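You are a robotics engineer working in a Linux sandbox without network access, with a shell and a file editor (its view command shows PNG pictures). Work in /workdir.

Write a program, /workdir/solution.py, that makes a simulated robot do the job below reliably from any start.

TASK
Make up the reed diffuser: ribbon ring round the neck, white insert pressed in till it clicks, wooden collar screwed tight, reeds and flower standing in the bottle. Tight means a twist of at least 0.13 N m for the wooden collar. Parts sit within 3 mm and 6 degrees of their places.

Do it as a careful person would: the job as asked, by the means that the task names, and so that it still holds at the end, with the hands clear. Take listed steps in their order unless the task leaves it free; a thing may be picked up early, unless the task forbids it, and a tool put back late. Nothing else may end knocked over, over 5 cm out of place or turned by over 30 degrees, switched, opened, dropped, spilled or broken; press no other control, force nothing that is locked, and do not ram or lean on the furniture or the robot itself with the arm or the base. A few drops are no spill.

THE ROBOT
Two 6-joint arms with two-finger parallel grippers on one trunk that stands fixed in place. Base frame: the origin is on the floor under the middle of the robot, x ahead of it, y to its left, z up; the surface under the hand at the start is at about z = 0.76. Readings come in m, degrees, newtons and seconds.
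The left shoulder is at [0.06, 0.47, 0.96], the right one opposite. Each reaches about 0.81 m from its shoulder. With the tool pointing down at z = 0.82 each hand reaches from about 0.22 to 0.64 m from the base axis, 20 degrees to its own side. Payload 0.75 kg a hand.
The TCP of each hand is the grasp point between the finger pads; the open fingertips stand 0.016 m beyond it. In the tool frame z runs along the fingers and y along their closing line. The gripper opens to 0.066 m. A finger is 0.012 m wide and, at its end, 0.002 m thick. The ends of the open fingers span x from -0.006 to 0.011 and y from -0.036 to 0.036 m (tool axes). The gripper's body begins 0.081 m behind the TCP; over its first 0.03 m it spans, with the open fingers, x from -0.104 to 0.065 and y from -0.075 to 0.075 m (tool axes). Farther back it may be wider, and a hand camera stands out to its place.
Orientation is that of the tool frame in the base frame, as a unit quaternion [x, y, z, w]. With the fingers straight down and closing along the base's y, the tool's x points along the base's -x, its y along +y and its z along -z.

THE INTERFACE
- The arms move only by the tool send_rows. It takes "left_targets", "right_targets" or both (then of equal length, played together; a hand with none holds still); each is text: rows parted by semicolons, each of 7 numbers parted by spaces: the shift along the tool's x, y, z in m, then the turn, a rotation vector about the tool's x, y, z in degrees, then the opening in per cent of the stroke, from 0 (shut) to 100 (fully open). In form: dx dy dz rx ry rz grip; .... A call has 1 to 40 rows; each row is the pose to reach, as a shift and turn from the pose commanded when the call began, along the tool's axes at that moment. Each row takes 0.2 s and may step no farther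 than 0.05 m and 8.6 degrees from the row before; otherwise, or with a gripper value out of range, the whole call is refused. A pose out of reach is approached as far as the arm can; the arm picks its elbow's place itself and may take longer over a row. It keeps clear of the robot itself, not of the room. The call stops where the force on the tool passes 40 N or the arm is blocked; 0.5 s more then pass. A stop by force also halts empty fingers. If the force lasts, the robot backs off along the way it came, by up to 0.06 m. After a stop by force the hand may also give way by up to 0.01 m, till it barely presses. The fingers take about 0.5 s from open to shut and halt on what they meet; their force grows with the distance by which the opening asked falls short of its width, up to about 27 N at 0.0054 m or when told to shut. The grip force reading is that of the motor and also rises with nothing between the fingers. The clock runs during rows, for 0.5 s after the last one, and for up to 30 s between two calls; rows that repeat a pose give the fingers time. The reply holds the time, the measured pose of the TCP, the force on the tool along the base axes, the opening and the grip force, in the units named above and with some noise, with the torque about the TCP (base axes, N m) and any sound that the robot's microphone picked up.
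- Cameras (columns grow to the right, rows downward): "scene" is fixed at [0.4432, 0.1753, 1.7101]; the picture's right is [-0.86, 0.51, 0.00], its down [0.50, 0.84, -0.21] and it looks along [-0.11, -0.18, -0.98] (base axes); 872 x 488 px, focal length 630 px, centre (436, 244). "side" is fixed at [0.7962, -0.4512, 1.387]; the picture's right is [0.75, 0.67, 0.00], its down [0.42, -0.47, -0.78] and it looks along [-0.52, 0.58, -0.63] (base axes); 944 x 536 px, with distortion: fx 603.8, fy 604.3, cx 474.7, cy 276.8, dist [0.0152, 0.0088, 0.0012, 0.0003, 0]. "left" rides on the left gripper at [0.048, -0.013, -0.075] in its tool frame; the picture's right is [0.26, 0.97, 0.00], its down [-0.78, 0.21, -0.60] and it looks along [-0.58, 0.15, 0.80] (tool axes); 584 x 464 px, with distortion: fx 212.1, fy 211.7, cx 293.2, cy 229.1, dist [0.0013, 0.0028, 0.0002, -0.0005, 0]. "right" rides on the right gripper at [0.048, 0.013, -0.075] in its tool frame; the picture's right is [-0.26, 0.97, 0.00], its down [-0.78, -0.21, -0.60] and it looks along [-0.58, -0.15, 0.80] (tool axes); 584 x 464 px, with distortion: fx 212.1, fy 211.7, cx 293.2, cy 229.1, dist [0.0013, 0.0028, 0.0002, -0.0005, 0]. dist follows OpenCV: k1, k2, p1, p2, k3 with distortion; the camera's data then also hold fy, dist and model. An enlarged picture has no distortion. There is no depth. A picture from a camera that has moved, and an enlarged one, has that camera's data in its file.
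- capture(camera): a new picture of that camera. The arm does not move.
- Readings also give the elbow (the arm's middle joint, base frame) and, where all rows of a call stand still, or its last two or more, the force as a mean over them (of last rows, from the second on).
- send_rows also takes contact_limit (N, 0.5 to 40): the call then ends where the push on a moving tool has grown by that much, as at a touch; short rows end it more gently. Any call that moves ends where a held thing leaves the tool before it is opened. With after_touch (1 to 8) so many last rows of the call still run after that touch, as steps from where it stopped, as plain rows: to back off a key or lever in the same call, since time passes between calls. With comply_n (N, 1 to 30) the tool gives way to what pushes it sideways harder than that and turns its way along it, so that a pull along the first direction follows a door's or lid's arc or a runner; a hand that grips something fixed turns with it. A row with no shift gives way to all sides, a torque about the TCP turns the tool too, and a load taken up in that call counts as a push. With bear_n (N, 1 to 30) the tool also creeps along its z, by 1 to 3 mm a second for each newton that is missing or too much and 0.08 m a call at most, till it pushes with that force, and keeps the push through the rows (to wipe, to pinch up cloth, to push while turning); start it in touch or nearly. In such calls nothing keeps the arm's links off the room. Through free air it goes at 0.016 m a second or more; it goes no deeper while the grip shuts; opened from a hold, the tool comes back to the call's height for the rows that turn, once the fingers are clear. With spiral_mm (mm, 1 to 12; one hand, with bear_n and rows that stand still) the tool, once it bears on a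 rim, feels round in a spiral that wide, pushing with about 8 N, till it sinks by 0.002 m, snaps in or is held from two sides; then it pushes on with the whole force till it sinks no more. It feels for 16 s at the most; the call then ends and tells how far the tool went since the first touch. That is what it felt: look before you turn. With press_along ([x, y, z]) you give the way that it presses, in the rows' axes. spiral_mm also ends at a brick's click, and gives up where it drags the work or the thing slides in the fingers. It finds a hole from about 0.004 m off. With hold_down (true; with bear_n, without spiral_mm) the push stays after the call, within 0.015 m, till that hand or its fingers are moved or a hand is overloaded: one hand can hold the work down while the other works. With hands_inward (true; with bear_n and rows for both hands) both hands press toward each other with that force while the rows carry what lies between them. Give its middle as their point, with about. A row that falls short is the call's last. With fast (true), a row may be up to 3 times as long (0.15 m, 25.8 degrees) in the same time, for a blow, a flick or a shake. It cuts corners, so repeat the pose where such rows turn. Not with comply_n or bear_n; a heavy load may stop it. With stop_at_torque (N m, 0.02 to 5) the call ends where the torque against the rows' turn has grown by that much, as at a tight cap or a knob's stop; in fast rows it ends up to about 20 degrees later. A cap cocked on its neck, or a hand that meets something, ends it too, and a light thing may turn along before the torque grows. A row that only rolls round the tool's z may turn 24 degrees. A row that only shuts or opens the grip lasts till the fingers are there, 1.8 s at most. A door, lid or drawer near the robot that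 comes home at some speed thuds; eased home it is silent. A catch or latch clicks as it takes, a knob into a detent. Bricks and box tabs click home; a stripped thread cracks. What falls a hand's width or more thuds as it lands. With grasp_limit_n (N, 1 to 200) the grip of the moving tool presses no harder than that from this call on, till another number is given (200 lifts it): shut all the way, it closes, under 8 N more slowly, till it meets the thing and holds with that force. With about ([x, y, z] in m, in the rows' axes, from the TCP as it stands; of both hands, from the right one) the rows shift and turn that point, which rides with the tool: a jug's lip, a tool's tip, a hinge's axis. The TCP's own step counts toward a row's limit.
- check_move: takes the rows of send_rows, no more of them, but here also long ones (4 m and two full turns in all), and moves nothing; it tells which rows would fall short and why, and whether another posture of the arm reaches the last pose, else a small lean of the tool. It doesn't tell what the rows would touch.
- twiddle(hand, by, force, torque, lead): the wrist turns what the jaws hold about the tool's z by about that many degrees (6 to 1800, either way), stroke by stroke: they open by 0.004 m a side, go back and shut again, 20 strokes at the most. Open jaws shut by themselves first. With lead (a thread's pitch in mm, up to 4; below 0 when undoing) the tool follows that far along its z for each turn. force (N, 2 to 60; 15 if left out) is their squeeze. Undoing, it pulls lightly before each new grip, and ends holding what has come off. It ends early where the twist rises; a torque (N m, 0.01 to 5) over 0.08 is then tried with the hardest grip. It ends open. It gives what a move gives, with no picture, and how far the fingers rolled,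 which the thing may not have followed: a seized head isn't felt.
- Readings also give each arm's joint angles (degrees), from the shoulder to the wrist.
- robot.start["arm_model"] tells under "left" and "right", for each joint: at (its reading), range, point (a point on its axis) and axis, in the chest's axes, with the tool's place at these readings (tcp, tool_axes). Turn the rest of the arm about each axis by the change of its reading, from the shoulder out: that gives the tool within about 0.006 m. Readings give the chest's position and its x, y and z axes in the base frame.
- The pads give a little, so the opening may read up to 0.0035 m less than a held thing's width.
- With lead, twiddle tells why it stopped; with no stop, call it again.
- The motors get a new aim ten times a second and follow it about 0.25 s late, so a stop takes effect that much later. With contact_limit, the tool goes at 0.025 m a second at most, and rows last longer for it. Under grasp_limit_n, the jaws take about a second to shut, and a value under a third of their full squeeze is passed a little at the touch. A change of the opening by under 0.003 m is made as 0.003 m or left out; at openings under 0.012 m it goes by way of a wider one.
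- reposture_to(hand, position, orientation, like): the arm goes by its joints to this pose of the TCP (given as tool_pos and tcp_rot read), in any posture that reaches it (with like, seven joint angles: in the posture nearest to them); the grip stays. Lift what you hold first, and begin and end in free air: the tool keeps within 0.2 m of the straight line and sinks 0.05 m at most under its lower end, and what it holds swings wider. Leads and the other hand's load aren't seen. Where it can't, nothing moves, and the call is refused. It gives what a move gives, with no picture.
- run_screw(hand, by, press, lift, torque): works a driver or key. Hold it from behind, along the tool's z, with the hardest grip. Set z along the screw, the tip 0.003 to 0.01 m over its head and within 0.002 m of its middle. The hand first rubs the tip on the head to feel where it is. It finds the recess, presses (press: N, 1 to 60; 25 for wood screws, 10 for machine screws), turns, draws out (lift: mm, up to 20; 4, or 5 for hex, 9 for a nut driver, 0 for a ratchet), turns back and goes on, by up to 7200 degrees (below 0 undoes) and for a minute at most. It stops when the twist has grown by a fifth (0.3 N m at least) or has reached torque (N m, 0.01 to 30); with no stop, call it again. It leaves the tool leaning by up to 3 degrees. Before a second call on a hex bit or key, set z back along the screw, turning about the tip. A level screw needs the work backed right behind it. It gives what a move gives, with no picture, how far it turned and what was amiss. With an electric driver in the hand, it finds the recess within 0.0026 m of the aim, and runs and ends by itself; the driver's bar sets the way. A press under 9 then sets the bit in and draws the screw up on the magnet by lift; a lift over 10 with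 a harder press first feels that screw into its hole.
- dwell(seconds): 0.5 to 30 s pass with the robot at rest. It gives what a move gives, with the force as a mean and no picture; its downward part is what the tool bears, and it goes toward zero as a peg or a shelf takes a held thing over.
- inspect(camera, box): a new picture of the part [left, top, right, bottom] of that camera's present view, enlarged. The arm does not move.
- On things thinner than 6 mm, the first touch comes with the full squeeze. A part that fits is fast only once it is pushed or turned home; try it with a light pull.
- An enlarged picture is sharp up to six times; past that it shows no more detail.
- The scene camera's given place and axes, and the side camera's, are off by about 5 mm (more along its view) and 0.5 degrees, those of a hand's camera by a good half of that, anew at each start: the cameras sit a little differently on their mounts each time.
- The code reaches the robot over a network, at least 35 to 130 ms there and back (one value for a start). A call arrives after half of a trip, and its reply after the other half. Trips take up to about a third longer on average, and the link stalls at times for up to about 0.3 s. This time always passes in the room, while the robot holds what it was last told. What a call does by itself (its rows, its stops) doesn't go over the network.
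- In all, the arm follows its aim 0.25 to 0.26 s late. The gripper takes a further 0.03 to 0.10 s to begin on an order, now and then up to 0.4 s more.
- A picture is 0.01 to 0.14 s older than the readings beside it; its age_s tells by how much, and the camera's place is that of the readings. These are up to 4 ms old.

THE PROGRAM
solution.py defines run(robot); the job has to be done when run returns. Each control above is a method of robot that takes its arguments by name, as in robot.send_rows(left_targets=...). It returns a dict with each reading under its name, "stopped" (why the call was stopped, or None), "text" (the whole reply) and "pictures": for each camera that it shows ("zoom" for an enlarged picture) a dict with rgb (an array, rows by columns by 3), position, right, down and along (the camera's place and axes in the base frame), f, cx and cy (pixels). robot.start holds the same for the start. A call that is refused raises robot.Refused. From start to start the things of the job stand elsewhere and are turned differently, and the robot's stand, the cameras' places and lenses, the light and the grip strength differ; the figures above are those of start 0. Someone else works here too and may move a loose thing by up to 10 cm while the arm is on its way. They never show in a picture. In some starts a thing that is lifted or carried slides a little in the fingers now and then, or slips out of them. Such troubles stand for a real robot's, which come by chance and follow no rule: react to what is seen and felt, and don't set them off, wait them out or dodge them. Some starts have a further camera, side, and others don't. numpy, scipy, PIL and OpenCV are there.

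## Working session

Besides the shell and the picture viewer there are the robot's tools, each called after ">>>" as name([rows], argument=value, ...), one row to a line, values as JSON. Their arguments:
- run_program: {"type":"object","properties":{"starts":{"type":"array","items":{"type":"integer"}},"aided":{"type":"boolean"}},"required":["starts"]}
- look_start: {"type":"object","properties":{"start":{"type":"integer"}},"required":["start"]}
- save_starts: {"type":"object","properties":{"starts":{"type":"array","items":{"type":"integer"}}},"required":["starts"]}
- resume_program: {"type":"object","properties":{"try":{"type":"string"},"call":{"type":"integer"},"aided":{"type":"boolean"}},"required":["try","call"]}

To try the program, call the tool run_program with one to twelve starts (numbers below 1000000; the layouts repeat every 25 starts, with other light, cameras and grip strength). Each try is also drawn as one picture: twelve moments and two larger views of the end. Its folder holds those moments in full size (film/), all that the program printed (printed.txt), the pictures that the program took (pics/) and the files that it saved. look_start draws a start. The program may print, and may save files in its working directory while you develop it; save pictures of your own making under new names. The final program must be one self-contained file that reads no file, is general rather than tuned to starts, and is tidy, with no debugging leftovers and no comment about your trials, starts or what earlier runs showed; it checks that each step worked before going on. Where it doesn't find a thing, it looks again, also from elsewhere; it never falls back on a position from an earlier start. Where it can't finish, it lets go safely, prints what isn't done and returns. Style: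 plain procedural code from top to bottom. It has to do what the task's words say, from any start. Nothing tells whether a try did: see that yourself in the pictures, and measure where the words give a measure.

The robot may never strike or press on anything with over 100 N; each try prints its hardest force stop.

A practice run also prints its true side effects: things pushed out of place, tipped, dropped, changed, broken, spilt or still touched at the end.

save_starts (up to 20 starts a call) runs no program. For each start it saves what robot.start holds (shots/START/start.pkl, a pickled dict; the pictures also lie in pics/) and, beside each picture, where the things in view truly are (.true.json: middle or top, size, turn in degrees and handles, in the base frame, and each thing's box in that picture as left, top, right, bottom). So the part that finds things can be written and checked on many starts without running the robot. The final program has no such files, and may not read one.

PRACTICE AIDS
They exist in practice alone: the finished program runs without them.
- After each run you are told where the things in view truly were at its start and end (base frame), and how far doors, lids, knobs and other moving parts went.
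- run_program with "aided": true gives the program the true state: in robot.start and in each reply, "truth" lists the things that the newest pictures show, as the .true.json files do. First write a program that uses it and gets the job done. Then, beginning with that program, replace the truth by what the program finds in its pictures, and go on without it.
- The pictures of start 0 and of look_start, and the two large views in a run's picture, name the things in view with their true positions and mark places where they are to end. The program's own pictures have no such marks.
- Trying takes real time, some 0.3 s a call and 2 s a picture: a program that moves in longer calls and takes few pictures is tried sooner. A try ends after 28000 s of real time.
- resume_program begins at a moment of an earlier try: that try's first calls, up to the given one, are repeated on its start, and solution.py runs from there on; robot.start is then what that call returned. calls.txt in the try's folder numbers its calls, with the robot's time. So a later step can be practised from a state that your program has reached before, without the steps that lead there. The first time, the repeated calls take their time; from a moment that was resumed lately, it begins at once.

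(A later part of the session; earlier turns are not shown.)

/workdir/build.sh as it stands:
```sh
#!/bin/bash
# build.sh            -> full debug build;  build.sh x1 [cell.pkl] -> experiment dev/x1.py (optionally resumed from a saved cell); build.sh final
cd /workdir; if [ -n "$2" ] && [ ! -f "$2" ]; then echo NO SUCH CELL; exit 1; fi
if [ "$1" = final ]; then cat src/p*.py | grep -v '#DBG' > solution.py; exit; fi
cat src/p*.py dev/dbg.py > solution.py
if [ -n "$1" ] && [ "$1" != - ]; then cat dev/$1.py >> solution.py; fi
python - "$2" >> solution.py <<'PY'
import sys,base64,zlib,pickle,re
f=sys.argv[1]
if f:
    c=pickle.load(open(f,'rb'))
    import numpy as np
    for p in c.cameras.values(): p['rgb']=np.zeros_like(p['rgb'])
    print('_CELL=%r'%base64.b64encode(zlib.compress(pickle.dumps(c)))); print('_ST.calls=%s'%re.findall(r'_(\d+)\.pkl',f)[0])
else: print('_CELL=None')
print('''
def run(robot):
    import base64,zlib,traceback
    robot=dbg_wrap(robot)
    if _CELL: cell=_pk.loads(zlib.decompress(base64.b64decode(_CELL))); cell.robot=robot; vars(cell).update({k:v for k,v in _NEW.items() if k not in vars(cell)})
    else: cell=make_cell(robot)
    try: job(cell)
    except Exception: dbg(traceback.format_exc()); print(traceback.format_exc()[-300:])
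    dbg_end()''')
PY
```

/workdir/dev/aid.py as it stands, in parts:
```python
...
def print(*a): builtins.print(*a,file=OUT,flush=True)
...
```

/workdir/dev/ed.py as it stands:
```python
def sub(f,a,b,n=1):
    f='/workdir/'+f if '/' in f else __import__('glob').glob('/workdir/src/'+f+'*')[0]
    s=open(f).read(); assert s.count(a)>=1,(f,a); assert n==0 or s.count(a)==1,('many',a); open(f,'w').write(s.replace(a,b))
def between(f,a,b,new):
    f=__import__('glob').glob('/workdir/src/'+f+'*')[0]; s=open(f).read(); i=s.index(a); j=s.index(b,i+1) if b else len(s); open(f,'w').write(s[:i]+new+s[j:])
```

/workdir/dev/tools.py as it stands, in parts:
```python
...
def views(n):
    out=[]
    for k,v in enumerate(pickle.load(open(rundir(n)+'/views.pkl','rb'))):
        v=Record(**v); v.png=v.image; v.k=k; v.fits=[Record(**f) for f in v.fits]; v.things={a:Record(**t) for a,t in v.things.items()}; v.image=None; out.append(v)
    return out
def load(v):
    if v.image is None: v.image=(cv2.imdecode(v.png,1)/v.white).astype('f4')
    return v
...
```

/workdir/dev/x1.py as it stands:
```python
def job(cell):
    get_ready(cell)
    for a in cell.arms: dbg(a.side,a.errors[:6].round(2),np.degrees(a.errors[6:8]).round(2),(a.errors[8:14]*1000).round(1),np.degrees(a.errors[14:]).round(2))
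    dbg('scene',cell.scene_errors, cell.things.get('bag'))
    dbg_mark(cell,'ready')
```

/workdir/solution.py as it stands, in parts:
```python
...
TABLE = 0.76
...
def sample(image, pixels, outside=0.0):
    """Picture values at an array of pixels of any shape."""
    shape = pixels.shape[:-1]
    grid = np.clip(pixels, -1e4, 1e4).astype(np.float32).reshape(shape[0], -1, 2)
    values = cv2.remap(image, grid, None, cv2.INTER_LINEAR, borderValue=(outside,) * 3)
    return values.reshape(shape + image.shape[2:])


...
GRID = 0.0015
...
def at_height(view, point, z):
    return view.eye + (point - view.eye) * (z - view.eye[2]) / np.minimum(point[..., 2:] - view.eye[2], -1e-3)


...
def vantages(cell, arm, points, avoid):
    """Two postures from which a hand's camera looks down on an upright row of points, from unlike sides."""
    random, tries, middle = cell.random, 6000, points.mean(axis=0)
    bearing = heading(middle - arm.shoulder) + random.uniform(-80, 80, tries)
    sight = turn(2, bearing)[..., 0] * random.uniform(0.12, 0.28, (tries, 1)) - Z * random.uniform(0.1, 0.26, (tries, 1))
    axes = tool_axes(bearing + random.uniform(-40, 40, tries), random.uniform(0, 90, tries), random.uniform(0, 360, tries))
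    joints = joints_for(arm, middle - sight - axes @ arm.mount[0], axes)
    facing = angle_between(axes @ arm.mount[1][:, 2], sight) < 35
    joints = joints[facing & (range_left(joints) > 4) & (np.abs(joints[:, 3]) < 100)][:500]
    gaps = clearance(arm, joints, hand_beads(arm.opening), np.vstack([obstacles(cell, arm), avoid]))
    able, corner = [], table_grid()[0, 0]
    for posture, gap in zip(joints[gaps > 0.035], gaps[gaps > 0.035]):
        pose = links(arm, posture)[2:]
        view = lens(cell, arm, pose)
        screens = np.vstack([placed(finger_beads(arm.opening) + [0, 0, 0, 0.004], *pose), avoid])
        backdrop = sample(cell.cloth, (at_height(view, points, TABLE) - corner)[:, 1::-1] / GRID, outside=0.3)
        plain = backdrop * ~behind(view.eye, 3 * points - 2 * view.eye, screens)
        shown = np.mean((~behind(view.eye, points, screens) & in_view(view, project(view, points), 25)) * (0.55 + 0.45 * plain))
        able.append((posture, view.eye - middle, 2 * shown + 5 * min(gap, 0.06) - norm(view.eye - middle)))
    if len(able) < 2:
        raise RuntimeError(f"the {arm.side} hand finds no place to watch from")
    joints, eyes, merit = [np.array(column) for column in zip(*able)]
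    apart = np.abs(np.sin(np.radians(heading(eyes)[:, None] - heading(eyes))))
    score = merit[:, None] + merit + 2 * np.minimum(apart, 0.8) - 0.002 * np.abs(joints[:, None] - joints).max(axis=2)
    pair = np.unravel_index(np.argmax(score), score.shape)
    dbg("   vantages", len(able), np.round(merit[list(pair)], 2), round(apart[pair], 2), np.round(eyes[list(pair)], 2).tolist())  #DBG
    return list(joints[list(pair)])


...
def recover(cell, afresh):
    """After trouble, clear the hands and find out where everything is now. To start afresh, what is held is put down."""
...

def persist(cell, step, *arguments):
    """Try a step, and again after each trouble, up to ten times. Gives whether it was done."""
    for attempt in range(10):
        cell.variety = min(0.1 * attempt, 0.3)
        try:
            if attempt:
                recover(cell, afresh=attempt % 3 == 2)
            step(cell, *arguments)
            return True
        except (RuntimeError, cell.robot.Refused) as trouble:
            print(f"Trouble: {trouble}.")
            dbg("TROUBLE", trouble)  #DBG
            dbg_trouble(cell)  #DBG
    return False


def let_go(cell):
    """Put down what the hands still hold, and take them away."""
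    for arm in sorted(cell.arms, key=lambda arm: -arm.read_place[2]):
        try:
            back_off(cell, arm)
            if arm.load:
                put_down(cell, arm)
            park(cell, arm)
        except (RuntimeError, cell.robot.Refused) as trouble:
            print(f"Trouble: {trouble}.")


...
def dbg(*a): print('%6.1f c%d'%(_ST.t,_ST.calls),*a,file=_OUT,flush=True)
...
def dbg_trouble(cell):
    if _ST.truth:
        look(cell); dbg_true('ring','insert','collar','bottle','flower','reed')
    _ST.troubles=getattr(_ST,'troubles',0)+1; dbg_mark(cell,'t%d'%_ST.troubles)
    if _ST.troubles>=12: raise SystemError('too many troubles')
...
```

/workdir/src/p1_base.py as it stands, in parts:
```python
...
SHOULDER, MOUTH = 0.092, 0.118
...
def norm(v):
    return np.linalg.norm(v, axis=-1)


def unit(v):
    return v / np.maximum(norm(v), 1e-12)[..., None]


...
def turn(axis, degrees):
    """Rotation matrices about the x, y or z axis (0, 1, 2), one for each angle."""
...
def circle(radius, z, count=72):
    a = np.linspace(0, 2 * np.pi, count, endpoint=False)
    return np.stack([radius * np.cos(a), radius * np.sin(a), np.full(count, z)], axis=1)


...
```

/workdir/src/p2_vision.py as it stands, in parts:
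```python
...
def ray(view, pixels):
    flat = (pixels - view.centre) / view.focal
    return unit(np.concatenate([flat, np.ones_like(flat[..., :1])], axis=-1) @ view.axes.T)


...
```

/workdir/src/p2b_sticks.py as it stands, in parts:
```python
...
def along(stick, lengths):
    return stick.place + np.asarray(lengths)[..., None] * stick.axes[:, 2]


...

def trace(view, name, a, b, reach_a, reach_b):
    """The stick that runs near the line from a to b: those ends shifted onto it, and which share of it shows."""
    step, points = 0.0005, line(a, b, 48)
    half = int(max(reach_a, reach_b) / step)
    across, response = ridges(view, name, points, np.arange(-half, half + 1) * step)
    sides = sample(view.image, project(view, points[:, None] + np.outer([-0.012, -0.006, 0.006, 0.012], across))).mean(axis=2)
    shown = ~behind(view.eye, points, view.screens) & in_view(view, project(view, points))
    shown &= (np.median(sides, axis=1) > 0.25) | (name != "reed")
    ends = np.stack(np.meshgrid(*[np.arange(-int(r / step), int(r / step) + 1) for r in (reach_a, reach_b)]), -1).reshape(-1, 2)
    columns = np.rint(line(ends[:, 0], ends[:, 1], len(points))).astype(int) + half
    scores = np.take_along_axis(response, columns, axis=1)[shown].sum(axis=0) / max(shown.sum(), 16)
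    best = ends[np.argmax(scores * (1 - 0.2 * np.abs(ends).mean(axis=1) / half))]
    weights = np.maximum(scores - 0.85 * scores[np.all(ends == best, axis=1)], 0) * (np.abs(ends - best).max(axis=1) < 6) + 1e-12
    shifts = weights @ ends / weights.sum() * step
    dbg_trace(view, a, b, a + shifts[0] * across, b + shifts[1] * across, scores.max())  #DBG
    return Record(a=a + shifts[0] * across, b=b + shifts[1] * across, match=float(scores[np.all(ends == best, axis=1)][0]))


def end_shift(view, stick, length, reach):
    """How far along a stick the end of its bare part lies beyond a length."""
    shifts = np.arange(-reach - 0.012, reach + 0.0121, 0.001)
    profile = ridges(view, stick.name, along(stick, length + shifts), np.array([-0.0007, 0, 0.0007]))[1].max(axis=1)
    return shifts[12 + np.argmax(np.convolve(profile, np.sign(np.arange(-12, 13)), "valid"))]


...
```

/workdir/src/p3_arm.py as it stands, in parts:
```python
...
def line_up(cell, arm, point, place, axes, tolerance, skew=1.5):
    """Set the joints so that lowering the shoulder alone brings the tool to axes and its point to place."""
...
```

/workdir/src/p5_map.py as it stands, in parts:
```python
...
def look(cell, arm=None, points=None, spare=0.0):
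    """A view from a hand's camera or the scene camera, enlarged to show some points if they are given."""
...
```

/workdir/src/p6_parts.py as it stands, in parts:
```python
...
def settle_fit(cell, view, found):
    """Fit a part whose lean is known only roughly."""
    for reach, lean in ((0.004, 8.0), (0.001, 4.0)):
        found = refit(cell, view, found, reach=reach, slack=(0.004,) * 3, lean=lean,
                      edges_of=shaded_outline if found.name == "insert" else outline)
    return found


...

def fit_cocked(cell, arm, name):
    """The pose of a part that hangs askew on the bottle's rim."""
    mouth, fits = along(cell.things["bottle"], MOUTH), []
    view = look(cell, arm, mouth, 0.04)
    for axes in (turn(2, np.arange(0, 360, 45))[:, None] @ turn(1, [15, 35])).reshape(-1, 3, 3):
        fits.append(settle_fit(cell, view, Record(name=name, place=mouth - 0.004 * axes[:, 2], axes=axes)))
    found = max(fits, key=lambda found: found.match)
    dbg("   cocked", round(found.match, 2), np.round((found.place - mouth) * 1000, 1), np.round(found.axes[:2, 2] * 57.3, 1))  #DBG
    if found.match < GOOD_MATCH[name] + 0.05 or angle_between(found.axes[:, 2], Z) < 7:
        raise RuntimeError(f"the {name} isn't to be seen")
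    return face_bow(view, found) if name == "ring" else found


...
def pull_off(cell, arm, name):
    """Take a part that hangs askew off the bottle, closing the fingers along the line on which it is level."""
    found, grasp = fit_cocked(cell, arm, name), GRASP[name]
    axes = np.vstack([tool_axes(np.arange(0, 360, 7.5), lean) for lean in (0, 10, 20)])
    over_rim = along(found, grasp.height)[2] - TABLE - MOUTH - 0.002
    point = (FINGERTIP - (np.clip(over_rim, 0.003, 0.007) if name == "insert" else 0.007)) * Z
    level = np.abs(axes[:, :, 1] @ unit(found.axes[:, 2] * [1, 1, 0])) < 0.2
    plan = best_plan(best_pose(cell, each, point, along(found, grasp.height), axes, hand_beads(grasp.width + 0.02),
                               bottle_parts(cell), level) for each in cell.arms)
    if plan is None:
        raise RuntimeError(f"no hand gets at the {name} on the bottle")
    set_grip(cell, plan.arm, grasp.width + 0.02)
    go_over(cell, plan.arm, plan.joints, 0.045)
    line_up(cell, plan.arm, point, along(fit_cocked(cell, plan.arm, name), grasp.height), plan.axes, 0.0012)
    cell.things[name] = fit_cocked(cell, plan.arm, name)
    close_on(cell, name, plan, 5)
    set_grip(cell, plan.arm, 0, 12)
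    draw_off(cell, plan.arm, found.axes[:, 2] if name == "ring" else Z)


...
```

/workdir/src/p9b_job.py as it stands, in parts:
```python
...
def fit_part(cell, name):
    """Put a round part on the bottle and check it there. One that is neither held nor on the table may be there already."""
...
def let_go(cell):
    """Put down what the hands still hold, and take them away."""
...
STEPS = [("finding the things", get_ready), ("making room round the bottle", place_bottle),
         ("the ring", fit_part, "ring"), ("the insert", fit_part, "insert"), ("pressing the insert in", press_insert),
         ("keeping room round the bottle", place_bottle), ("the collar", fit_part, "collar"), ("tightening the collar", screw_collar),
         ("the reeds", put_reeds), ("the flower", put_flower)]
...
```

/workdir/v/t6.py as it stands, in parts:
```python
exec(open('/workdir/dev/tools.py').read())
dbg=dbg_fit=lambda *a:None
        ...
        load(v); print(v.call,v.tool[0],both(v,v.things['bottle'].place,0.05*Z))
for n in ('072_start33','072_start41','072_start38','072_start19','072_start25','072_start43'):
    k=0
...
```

View /workdir/v/a.png

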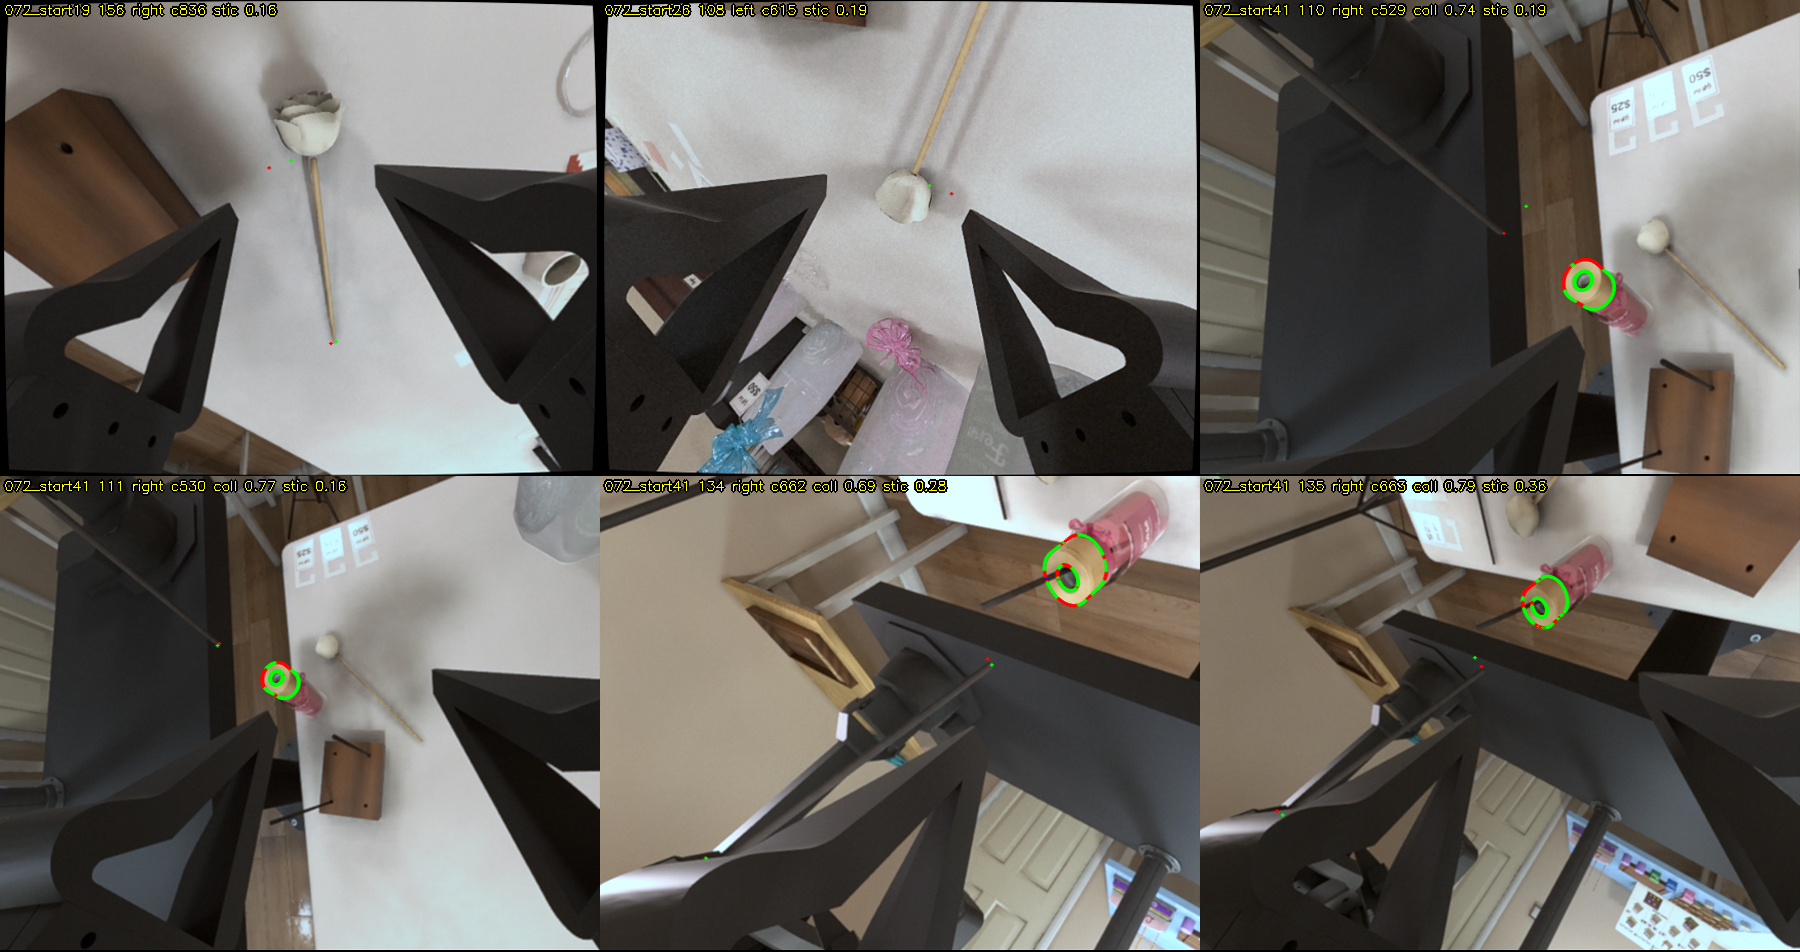

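```bash
cd /workdir && grep -n -A8 "def dbg_trace" dev/dbg.py; cat > v/t7.py <<'EOF'
exec(open('/workdir/dev/tools.py').read())
src=open('/workdir/src/p2b_sticks.py').read()
exec(src[src.index('def trace('):src.index('def end_shift')].replace('def trace(','def trace2(').replace('    shown &= (np.median(sides, axis=1) > 0.25) | (name != "reed")\n',''))
R=[]
for n in ('072_start41','072_start19','072_start25','072_start38','072_start43','072_start32'):
    for v in views(n):
        if any(f.name=='collar' for f in v.fits) and v.call>450:
            for f in v.fits:
                if f.name=='stick' and hasattr(f,'a'):
                    load(v)
                    m1=trace(v,'reed',f.a,f.b,0.04,0.02); m2=trace2(v,'reed',f.a,f.b,0.04,0.02)
                    off=0.06*unit(np.cross(f.b-f.a,f.a-v.eye))
                    k=[trace2(v,'reed',f.a+s*off,f.b+s*off,0.03,0.02).match for s in (1,-1)]
                    R.append((m1.match,m2.match,max(k)))
                    if m1.match<0.55 or m2.match<0.55 or max(k)>0.4: print(n,v.call,np.round(R[-1],2),round(norm(m1.a-m2.a)*1000,1))
R=np.array(R); print(len(R),np.percentile(R,[0,5,50,95,100],axis=0).round(2))
EOF
python v/t7.py
```

```text
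61:def dbg_trace(v,a,b,a2,b2,m):
62-    if hasattr(v,'fits'): P=project(v,np.array([a,b,a2,b2])); v.fits.append(dict(name='stick%d'%len(v.fits),match=float(m),debug=(P,P,[0,0,1,1],[1,1,1,1])))
63-def dbg_stick(cell,arm,t):
64-    if _ST.truth:
65-        look(cell,other_arm(cell,arm)); b=_ST.truth['bottle']
66-        dbg('  ',t,'bottle',b['centre'],b['tilt'],[(np.round((np.array(r['centre'])-b['centre'])*1000).tolist(),r['tilt']) for r in _ST.reeds+[_ST.truth['flower']] if norm(np.array(r['centre'])-b['centre'])<0.11])
67-def dbg_trouble(cell):
68-    if _ST.truth:
69-        look(cell); dbg_true('ring','insert','collar','bottle','flower','reed')Traceback (most recent call last):
  File "/workdir/v/t7.py", line 16, in <module>
    R=np.array(R); print(len(R),np.percentile(R,[0,5,50,95,100],axis=0).round(2))
                                ~~~~~~~~~~~~~^^^^^^^^^^^^^^^^^^^^^^^^^^
    return _quantile_unchecked(
        a, q, axis, out, overwrite_input, method, keepdims, weights)
    return _ureduce(a,
                    func=_quantile_ureduce_func,
    ...<5 lines>...
                    overwrite_input=overwrite_input,
                    method=method)
    r = func(a, **kwargs)
    result = _quantile(arr,
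                       quantiles=q,
    ...<2 lines>...
                       out=out,
                       weights=wgt)
    slices_having_nans = np.isnan(arr[-1, ...])
                                  ~~~^^^^^^^^^
IndexError: index -1 is out of bounds for axis 0 with size 0
```

```bash
cd /workdir && python - <<'EOF'
s=open('/workdir/v/t7.py').read()
s=s.replace("if f.name=='stick' and hasattr(f,'a'):","if f.name.startswith('stick') and 'flower' in v.things:")
s=s.replace("                    load(v)\n","""                    load(v)
                    r=ray(v,f.debug[0][:2]); c=v.things['bottle'].place; t=(r[:,:2]@(c-v.eye)[:2])/np.sum(r[:,:2]**2,1); f.a,f.b=v.eye+r*t[:,None]
""")
open('/workdir/v/t7.py','w').write(s)
EOF
python v/t7.py 2>&1 | tail -40
```

```text
072_start41 612 [0.94 0.94 0.82] 0.0
072_start41 662 [0.32 0.31 0.17] 0.1
072_start41 663 [0.44 0.26 0.15] 11.7
072_start41 677 [0.67 0.67 0.75] 0.0
072_start41 757 [0.44 0.44 0.11] 0.0
072_start19 617 [0.75 0.75 0.43] 0.0
072_start19 629 [0.83 0.8  0.51] 0.0
072_start19 631 [0.82 0.78 0.57] 0.0
072_start19 648 [0.92 0.92 0.74] 0.0
072_start19 650 [0.81 0.8  0.71] 0.0
072_start19 700 [0.52 0.48 0.11] 0.1
072_start19 712 [0.93 0.93 0.6 ] 0.0
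072_start19 729 [0.91 0.91 0.75] 0.0
072_start25 460 [0.85 0.8  0.75] 0.0
072_start25 462 [0.94 0.94 0.85] 0.0
072_start25 512 [0.73 0.54 0.1 ] 0.0
072_start25 514 [0.9  0.82 0.47] 0.0
072_start25 526 [0.94 0.94 0.5 ] 0.0
072_start25 549 [0.92 0.92 0.52] 0.0
072_start25 608 [0.84 0.84 0.44] 0.0
072_start25 627 [0.85 0.85 0.42] 0.0
072_start38 489 [0.93 0.93 0.42] 0.0
072_start38 502 [0.92 0.92 0.41] 0.0
072_start38 565 [0.89 0.89 0.76] 0.0
072_start38 650 [0.83 0.83 0.86] 0.0
072_start38 661 [0.65 0.65 0.62] 0.0
072_start43 536 [0.87 0.87 0.43] 0.0
072_start43 558 [0.9  0.9  0.48] 0.0
072_start43 604 [0.68 0.38 0.62] 0.1
072_start43 618 [0.92 0.92 0.43] 0.0
072_start32 506 [0.73 0.54 0.47] 0.1
072_start32 514 [0.75 0.54 0.53] 0.1
072_start32 552 [0.92 0.92 0.43] 0.0
072_start32 599 [0.47 0.37 0.76] 0.1
072_start32 682 [0.61 0.52 0.62] 0.1
113 [[0.15 0.26 0.  ]
 [0.5  0.43 0.05]
 [0.85 0.82 0.2 ]
 [0.94 0.94 0.75]
 [0.98 0.98 0.86]]
```

```bash
cd /workdir && python - <<'EOF'
exec(open('/workdir/dev/ed.py').read())
sub('p9a','''        backdrop = sample(cell.cloth, (at_height(view, points, TABLE) - corner)[:, 1::-1] / GRID, outside=0.3)
''','''        beyond = at_height(view, points, TABLE) - corner
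        backdrop = sample(cell.cloth, beyond[:, 1::-1] / GRID, outside=0.3) - 0.7 * (beyond[:, 0] < 0.03)
''')
sub('p9a','''"""Two postures from which a hand's camera looks down on an upright row of points, from unlike sides."""''','''"""Two postures from which a hand's camera looks down on an upright row of points, from unlike sides.

    The best backdrop is the cloth, and the worst the robot's black trunk.
    """''')
between('p9b','def persist(','def let_go','''def persist(cell, step, *arguments):
    """Try a step, and again after each trouble, till ten tries have brought it no farther. Gives whether it was done."""
    troubles = []
    while troubles.count(len(cell.fitted)) < 10:
        attempt = troubles.count(len(cell.fitted))
        cell.variety = min(0.1 * attempt, 0.3)
        try:
            if attempt:
                recover(cell, afresh=attempt % 3 == 2)
            step(cell, *arguments)
            return True
        except (RuntimeError, cell.robot.Refused) as trouble:
            print(f"Trouble: {trouble}.")
            troubles.append(len(cell.fitted))
            dbg("TROUBLE", trouble)  #DBG
            dbg_trouble(cell)  #DBG
    return False


''')
EOF
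grep -n "fitted.remove\|fitted.pop\|fitted.append" src/*.py; sed -n '/^def persist/,/^def let_go/p' src/p9b*.py | tail -5; ./build.sh x32 && python -c "import ast;ast.parse(open('solution.py').read())"
```

```text
src/p6_parts.py:308:        cell.fitted.append(name)
src/p9a_sticks.py:319:    cell.fitted.append("reeds" if name == "reed" else name)
            dbg_trouble(cell)  #DBG
    return False


def let_go(cell):
```

```bash
cd /workdir && cat > dev/x36.py <<'EOF'
def job(cell):
    cell.stage=2
    for k,step in enumerate(STEPS[2:3]):
        for attempt in range(4):
            try:
                recover(cell, False); fit_part(cell,'ring'); dbg('DONE'); break
            except RuntimeError as t:
                dbg('TROUBLE',t); dbg_trouble(cell)
    let_go(cell)
EOF
./build.sh x36 runs/072_start33/cell_t2_137.pkl
```

```text
(no output)
```

>>> resume_program(try="072_start33", call=137, aided=true)

```text
start 33: the program ran to its end; ended at 522 s after 143 calls; force stops 0; side effects: none; picture: runs/074_start33/film.png
truly, at the start (base frame, m): diffuser bottle middle [0.285, 0.021, 0.819], turned -60.0 degrees; ribbon ring middle [0.331, 0.162, 0.764], turned 166.0 degrees; reed middle [0.297, -0.051, 0.859], turned -90.0 degrees; reed middle [0.298, -0.127, 0.859], turned -90.0 degrees; reed middle [0.349, -0.051, 0.859], turned -90.0 degrees; wood flower middle [0.298, -0.178, 0.772], turned -135.0 degrees; neck insert middle [0.429, -0.13, 0.766], turned 127.0 degrees; wooden collar middle [0.425, 0.057, 0.772], turned -139.0 degrees; reed block middle [0.323, -0.089, 0.777], turned -90.0 degrees; fern gift bow middle [0.603, 0.191, 0.986], turned -88.0 degrees; 35 dollar hang tag middle [0.295, 0.287, 0.76], turned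 180.0 degrees; 25 dollar hang tag middle [0.238, 0.287, 0.76], turned 177.0 degrees; tape roll middle [0.611, -0.33, 0.769], turned -90.0 degrees; 50 dollar hang tag middle [0.353, 0.287, 0.76], turned -177.0 degrees; fern gift bag front handle middle [0.621, 0.195, 1.003], turned -88.0 degrees; 25 dollar price card middle [0.65, -0.273, 0.761], its own corners [[0.643, -0.223, 0.76], [0.61, -0.305, 0.76], [0.657, -0.324, 0.76], [0.69, -0.242, 0.76]], 100% lying open
truly, at the end (base frame, m): diffuser bottle middle [0.285, 0.022, 0.819], turned -60.0 degrees; ribbon ring middle [0.284, 0.024, 0.856], turned -149.0 degrees; reed middle [0.297, -0.051, 0.859], turned -90.0 degrees; reed middle [0.298, -0.127, 0.859], turned -90.0 degrees; reed middle [0.349, -0.051, 0.859], turned -90.0 degrees; wood flower middle [0.298, -0.178, 0.772], turned -135.0 degrees; neck insert middle [0.429, -0.13, 0.766], turned 127.0 degrees; wooden collar middle [0.425, 0.057, 0.772], turned -139.0 degrees; tape backing middle [0.524, -0.436, 0.76], its own corners [[0.56, -0.416, 0.76], [0.486, -0.42, 0.76], [0.488, -0.456, 0.76], [0.563, -0.452, 0.76]], 100% lying open; 50 dollar hang tag middle [0.353, 0.287, 0.76], turned -177.0 degrees; 35 dollar hang tag middle [0.295, 0.287, 0.76], turned 180.0 degrees; 25 dollar hang tag middle [0.238, 0.287, 0.76], turned 177.0 degrees; fern gift bow middle [0.603, 0.191, 0.986], turned -88.0 degrees
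```

```bash
cd /workdir && grep -vE "line_up|travel|calib|survey|TRUE (insert|collar|flower|reeds)|CMP" runs/074_start33/out.txt | cut -c1-150
```

```text
 284.0 c164    seen bottle [5.3 1.3] 0.69
 284.0 c165    on neck ring 0.2 [-0.3  0.8 -0.3] [-0. -0.]
 284.0 c165    TRUE ring [0.2822 0.0222 0.8705] yaw -157.0 tilt 36
 284.0 c166    cocked 0.76 [-2.9 -1.6 -7.1] [-32.7   7.4]
 295.4 c170    cocked 0.25 [  2.7  -4.6 -10.8] [ -2.2 -10.4]
 295.4 c170 TROUBLE the ring isn't to be seen
 295.4 c171    TRUE ring [0.2822 0.0222 0.8705] yaw -157.0 tilt 36
 295.4 c171    TRUE bottle [0.285 0.022 0.76 ] yaw -59.0 tilt 0
 295.4 c171 MARK t1
 357.2 c198    seen bottle [ 4.7 -3.5] 0.53
 357.2 c199    on neck ring 0.32 [-1.   0.8 -0.2] [-0.1  0.1]
 357.2 c199    TRUE ring [0.2822 0.0222 0.8705] yaw -157.0 tilt 36
 357.2 c200    cocked 0.36 [  0.8  -2.4 -17.6] [12.8 -5. ]
 357.2 c200 TROUBLE the ring isn't to be seen
 357.2 c201    TRUE ring [0.2822 0.0222 0.8705] yaw -157.0 tilt 36
 357.2 c201    TRUE bottle [0.285 0.022 0.76 ] yaw -59.0 tilt 0
 357.2 c201 MARK t2
 418.6 c228    seen bottle [5.2 1.3] 0.7
 418.6 c229    on neck ring 0.18 [-0.2  1.  -0.3] [-0. -0.]
 418.6 c229    TRUE ring [0.2822 0.0222 0.8705] yaw -157.0 tilt 36
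 418.6 c230    cocked 0.75 [-3.  -1.4 -7.3] [-32.7   7.3]
 430.4 c234    cocked 0.28 [  3.   -4.9 -12.9] [-1.   6.3]
 430.4 c234 TROUBLE the ring isn't to be seen
 430.4 c235    TRUE ring [0.2822 0.0222 0.8705] yaw -157.0 tilt 36
 430.4 c235    TRUE bottle [0.285 0.022 0.76 ] yaw -59.0 tilt 0
 430.4 c235 MARK t3
 497.2 c263    seen bottle [ 1.1 -1.2] 0.63
 497.2 c264    on neck ring 0.29 [-2.3 -4.   3.5] [-0.1 -0. ]
 497.2 c264    TRUE ring [0.2822 0.0222 0.8705] yaw -157.0 tilt 36
 497.2 c265    cocked 0.79 [-0.7 -0.2 -7.5] [-33.2   6.8]
 503.7 c268    cocked 0.79 [ 0.2  0.2 -6.9] [-35.4   6.7]
 503.7 c269    cocked 0.8 [ 0.2  0.2 -6.8] [-35.1   6.8]
 512.1 c274    at grasp [-1.3834  1.9592 -3.1324] -1.8
 513.7 c275    opening 0.048
 513.7 c275 TROUBLE the hand missed the ring
 513.7 c276    TRUE ring [0.2835 0.0194 0.8725] yaw -149.0 tilt 25
 513.7 c276    TRUE bottle [0.285 0.021 0.76 ] yaw -59.0 tilt 1
 513.7 c276 MARK t4
```

```bash
cd /workdir && python - <<'EOF'
exec(open('/workdir/dev/ed.py').read())
between('p6','def fit_cocked(','    dbg("   cocked"','''def fit_cocked(cell, arm, name, before=None):
    """The pose of a part that hangs askew on the bottle's rim, near the one it was seen in before if there is one."""
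    mouth = along(cell.things["bottle"], MOUTH)
    view = look(cell, arm, mouth, 0.04)
    guesses = [Record(name=name, place=mouth + shift - 0.005 * axes[:, 2], axes=axes)
               for axes in (turn(2, np.arange(0, 360, 45))[:, None] @ turn(1, [15, 35])).reshape(-1, 3, 3)
               for shift in np.vstack([0 * Z, circle(0.004, 0, 3)])]
    found = max((settle_fit(cell, view, guess) for guess in ([before] if before else guesses)), key=lambda found: found.match)
''')
sub('p6','''    line_up(cell, plan.arm, point, along(fit_cocked(cell, plan.arm, name), grasp.height), plan.axes, 0.0012)
    cell.things[name] = fit_cocked(cell, plan.arm, name)
''','''    found = fit_cocked(cell, plan.arm, name, found if plan.arm is arm else None)
    line_up(cell, plan.arm, point, along(found, grasp.height), plan.axes, 0.0012)
    cell.things[name] = fit_cocked(cell, plan.arm, name, found)
''')
EOF
sed -n '/^def fit_cocked/,/^def draw_off/p' src/p6_parts.py | tail -9; ./build.sh x36 runs/072_start33/cell_t2_137.pkl
```

```text
               for shift in np.vstack([0 * Z, circle(0.004, 0, 3)])]
    found = max((settle_fit(cell, view, guess) for guess in ([before] if before else guesses)), key=lambda found: found.match)
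    dbg("   cocked", round(found.match, 2), np.round((found.place - mouth) * 1000, 1), np.round(found.axes[:2, 2] * 57.3, 1))  #DBG
    if found.match < GOOD_MATCH[name] + 0.05 or angle_between(found.axes[:, 2], Z) < 7:
        raise RuntimeError(f"the {name} isn't to be seen")
    return face_bow(view, found) if name == "ring" else found


def draw_off(cell, arm, axis):
```

>>> resume_program(try="072_start33", call=137, aided=true)

```text
start 33: the program ran to its end; ended at 526 s after 147 calls; force stops 0; side effects: none; picture: runs/075_start33/film.png
truly, at the start (base frame, m): diffuser bottle middle [0.285, 0.021, 0.819], turned -60.0 degrees; ribbon ring middle [0.331, 0.162, 0.764], turned 166.0 degrees; reed middle [0.297, -0.051, 0.859], turned -90.0 degrees; reed middle [0.298, -0.127, 0.859], turned -90.0 degrees; reed middle [0.349, -0.051, 0.859], turned -90.0 degrees; wood flower middle [0.298, -0.178, 0.772], turned -135.0 degrees; neck insert middle [0.429, -0.13, 0.766], turned 127.0 degrees; wooden collar middle [0.425, 0.057, 0.772], turned -139.0 degrees; reed block middle [0.323, -0.089, 0.777], turned -90.0 degrees; fern gift bow middle [0.603, 0.191, 0.986], turned -88.0 degrees; 35 dollar hang tag middle [0.295, 0.287, 0.76], turned 180.0 degrees; 25 dollar hang tag middle [0.238, 0.287, 0.76], turned 177.0 degrees; tape roll middle [0.611, -0.33, 0.769], turned -90.0 degrees; 50 dollar hang tag middle [0.353, 0.287, 0.76], turned -177.0 degrees; fern gift bag front handle middle [0.621, 0.195, 1.003], turned -88.0 degrees; 25 dollar price card middle [0.65, -0.273, 0.761], its own corners [[0.643, -0.223, 0.76], [0.61, -0.305, 0.76], [0.657, -0.324, 0.76], [0.69, -0.242, 0.76]], 100% lying open
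truly, at the end (base frame, m): diffuser bottle middle [0.285, 0.022, 0.819], turned -59.0 degrees; ribbon ring middle [0.284, 0.025, 0.856], turned -154.0 degrees; reed middle [0.297, -0.051, 0.859], turned -90.0 degrees; reed middle [0.298, -0.127, 0.859], turned -90.0 degrees; reed middle [0.349, -0.051, 0.859], turned -90.0 degrees; wood flower middle [0.298, -0.178, 0.772], turned -135.0 degrees; neck insert middle [0.429, -0.13, 0.766], turned 127.0 degrees; wooden collar middle [0.425, 0.057, 0.772], turned -139.0 degrees; tape backing middle [0.524, -0.436, 0.76], its own corners [[0.56, -0.416, 0.76], [0.486, -0.42, 0.76], [0.488, -0.456, 0.76], [0.563, -0.452, 0.76]], 100% lying open; 50 dollar hang tag middle [0.353, 0.287, 0.76], turned -177.0 degrees; 35 dollar hang tag middle [0.295, 0.287, 0.76], turned 180.0 degrees; 25 dollar hang tag middle [0.238, 0.287, 0.76], turned 177.0 degrees; fern gift bow middle [0.603, 0.191, 0.986], turned -88.0 degrees
```

```bash
cd /workdir && grep -vE "line_up|travel|calib|survey|TRUE (insert|collar|flower|reeds)|CMP" runs/075_start33/out.txt | cut -c1-150
```

```text
 284.4 c164    seen bottle [5.1 1.4] 0.64
 284.4 c165    on neck ring 0.2 [-0.8  0.8  0.6] [0. 0.]
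 284.4 c165    TRUE ring [0.2822 0.0222 0.8705] yaw -157.0 tilt 36
 284.4 c166    cocked 0.75 [-3.  -1.6 -7.1] [-32.7   7.5]
 299.1 c170    cocked 0.39 [-2.1 -3.3 -9.5] [-16.5   6.3]
 299.1 c170 TROUBLE the ring isn't to be seen
 299.1 c171    TRUE ring [0.2822 0.0222 0.8705] yaw -157.0 tilt 36
 299.1 c171    TRUE bottle [0.285 0.022 0.76 ] yaw -59.0 tilt 0
 299.1 c171 MARK t1
 363.6 c198    seen bottle [ 5.2 -3.7] 0.55
 363.6 c199    on neck ring 0.34 [-1.2  1.   0.2] [-0.1  0.1]
 363.6 c199    TRUE ring [0.2822 0.0222 0.8705] yaw -157.0 tilt 36
 363.6 c200    cocked 0.85 [-4.   2.3 -7.4] [-33.5   7.3]
 373.5 c203    cocked 0.79 [-3.5  2.9 -6.9] [-35.5   6.9]
 373.5 c204    cocked 0.79 [-3.4  2.9 -6.9] [-35.5   6.8]
 378.3 c208    at grasp [-1.1792  1.2496 -0.9164] -1.5
 380.9 c209    opening 0.048
 380.9 c209 TROUBLE the hand missed the ring
 380.9 c210    TRUE ring [0.2823 0.0193 0.8725] yaw -155.0 tilt 30
 380.9 c210    TRUE bottle [0.285 0.02  0.761] yaw -59.0 tilt 2
 380.9 c210 MARK t2
 442.4 c238    seen bottle [ 2.  -1.1] 0.67
 442.4 c239    on neck ring 0.19 [-0.4  1.  -1.4] [0.1 0.1]
 442.4 c239    TRUE ring [0.2834 0.0224 0.8705] yaw -152.0 tilt 29
 442.4 c240    cocked 0.85 [ 0.1 -0.7 -7.6] [-27.4   6.8]
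 453.1 c243    cocked 0.74 [-0.2 -0.2 -7.4] [-22.7   7.5]
 456.0 c246    cocked 0.7 [-0.2 -0.2 -7.6] [-23.6   7.8]
 460.3 c250    at grasp [ 0.0073 -0.7261 -0.239 ] 0.2
 461.9 c251    opening 0.0477
 461.9 c251 TROUBLE the hand missed the ring
 461.9 c252    TRUE ring [0.2826 0.0185 0.8725] yaw -148.0 tilt 24
 461.9 c252    TRUE bottle [0.285 0.02  0.761] yaw -59.0 tilt 2
 461.9 c252 MARK t3
 519.2 c279    seen bottle [-0.2 -0.1] 0.7
 519.2 c280    on neck ring 0.58 [-0.2  0.2 -0.9] [-0.1  0. ]
 519.2 c280    TRUE ring [0.2853 0.0223 0.8515] yaw -154.0 tilt 0
 519.2 c280 DONE
```

```bash
cd /workdir && ./build.sh x32
```

```text
(no output)
```

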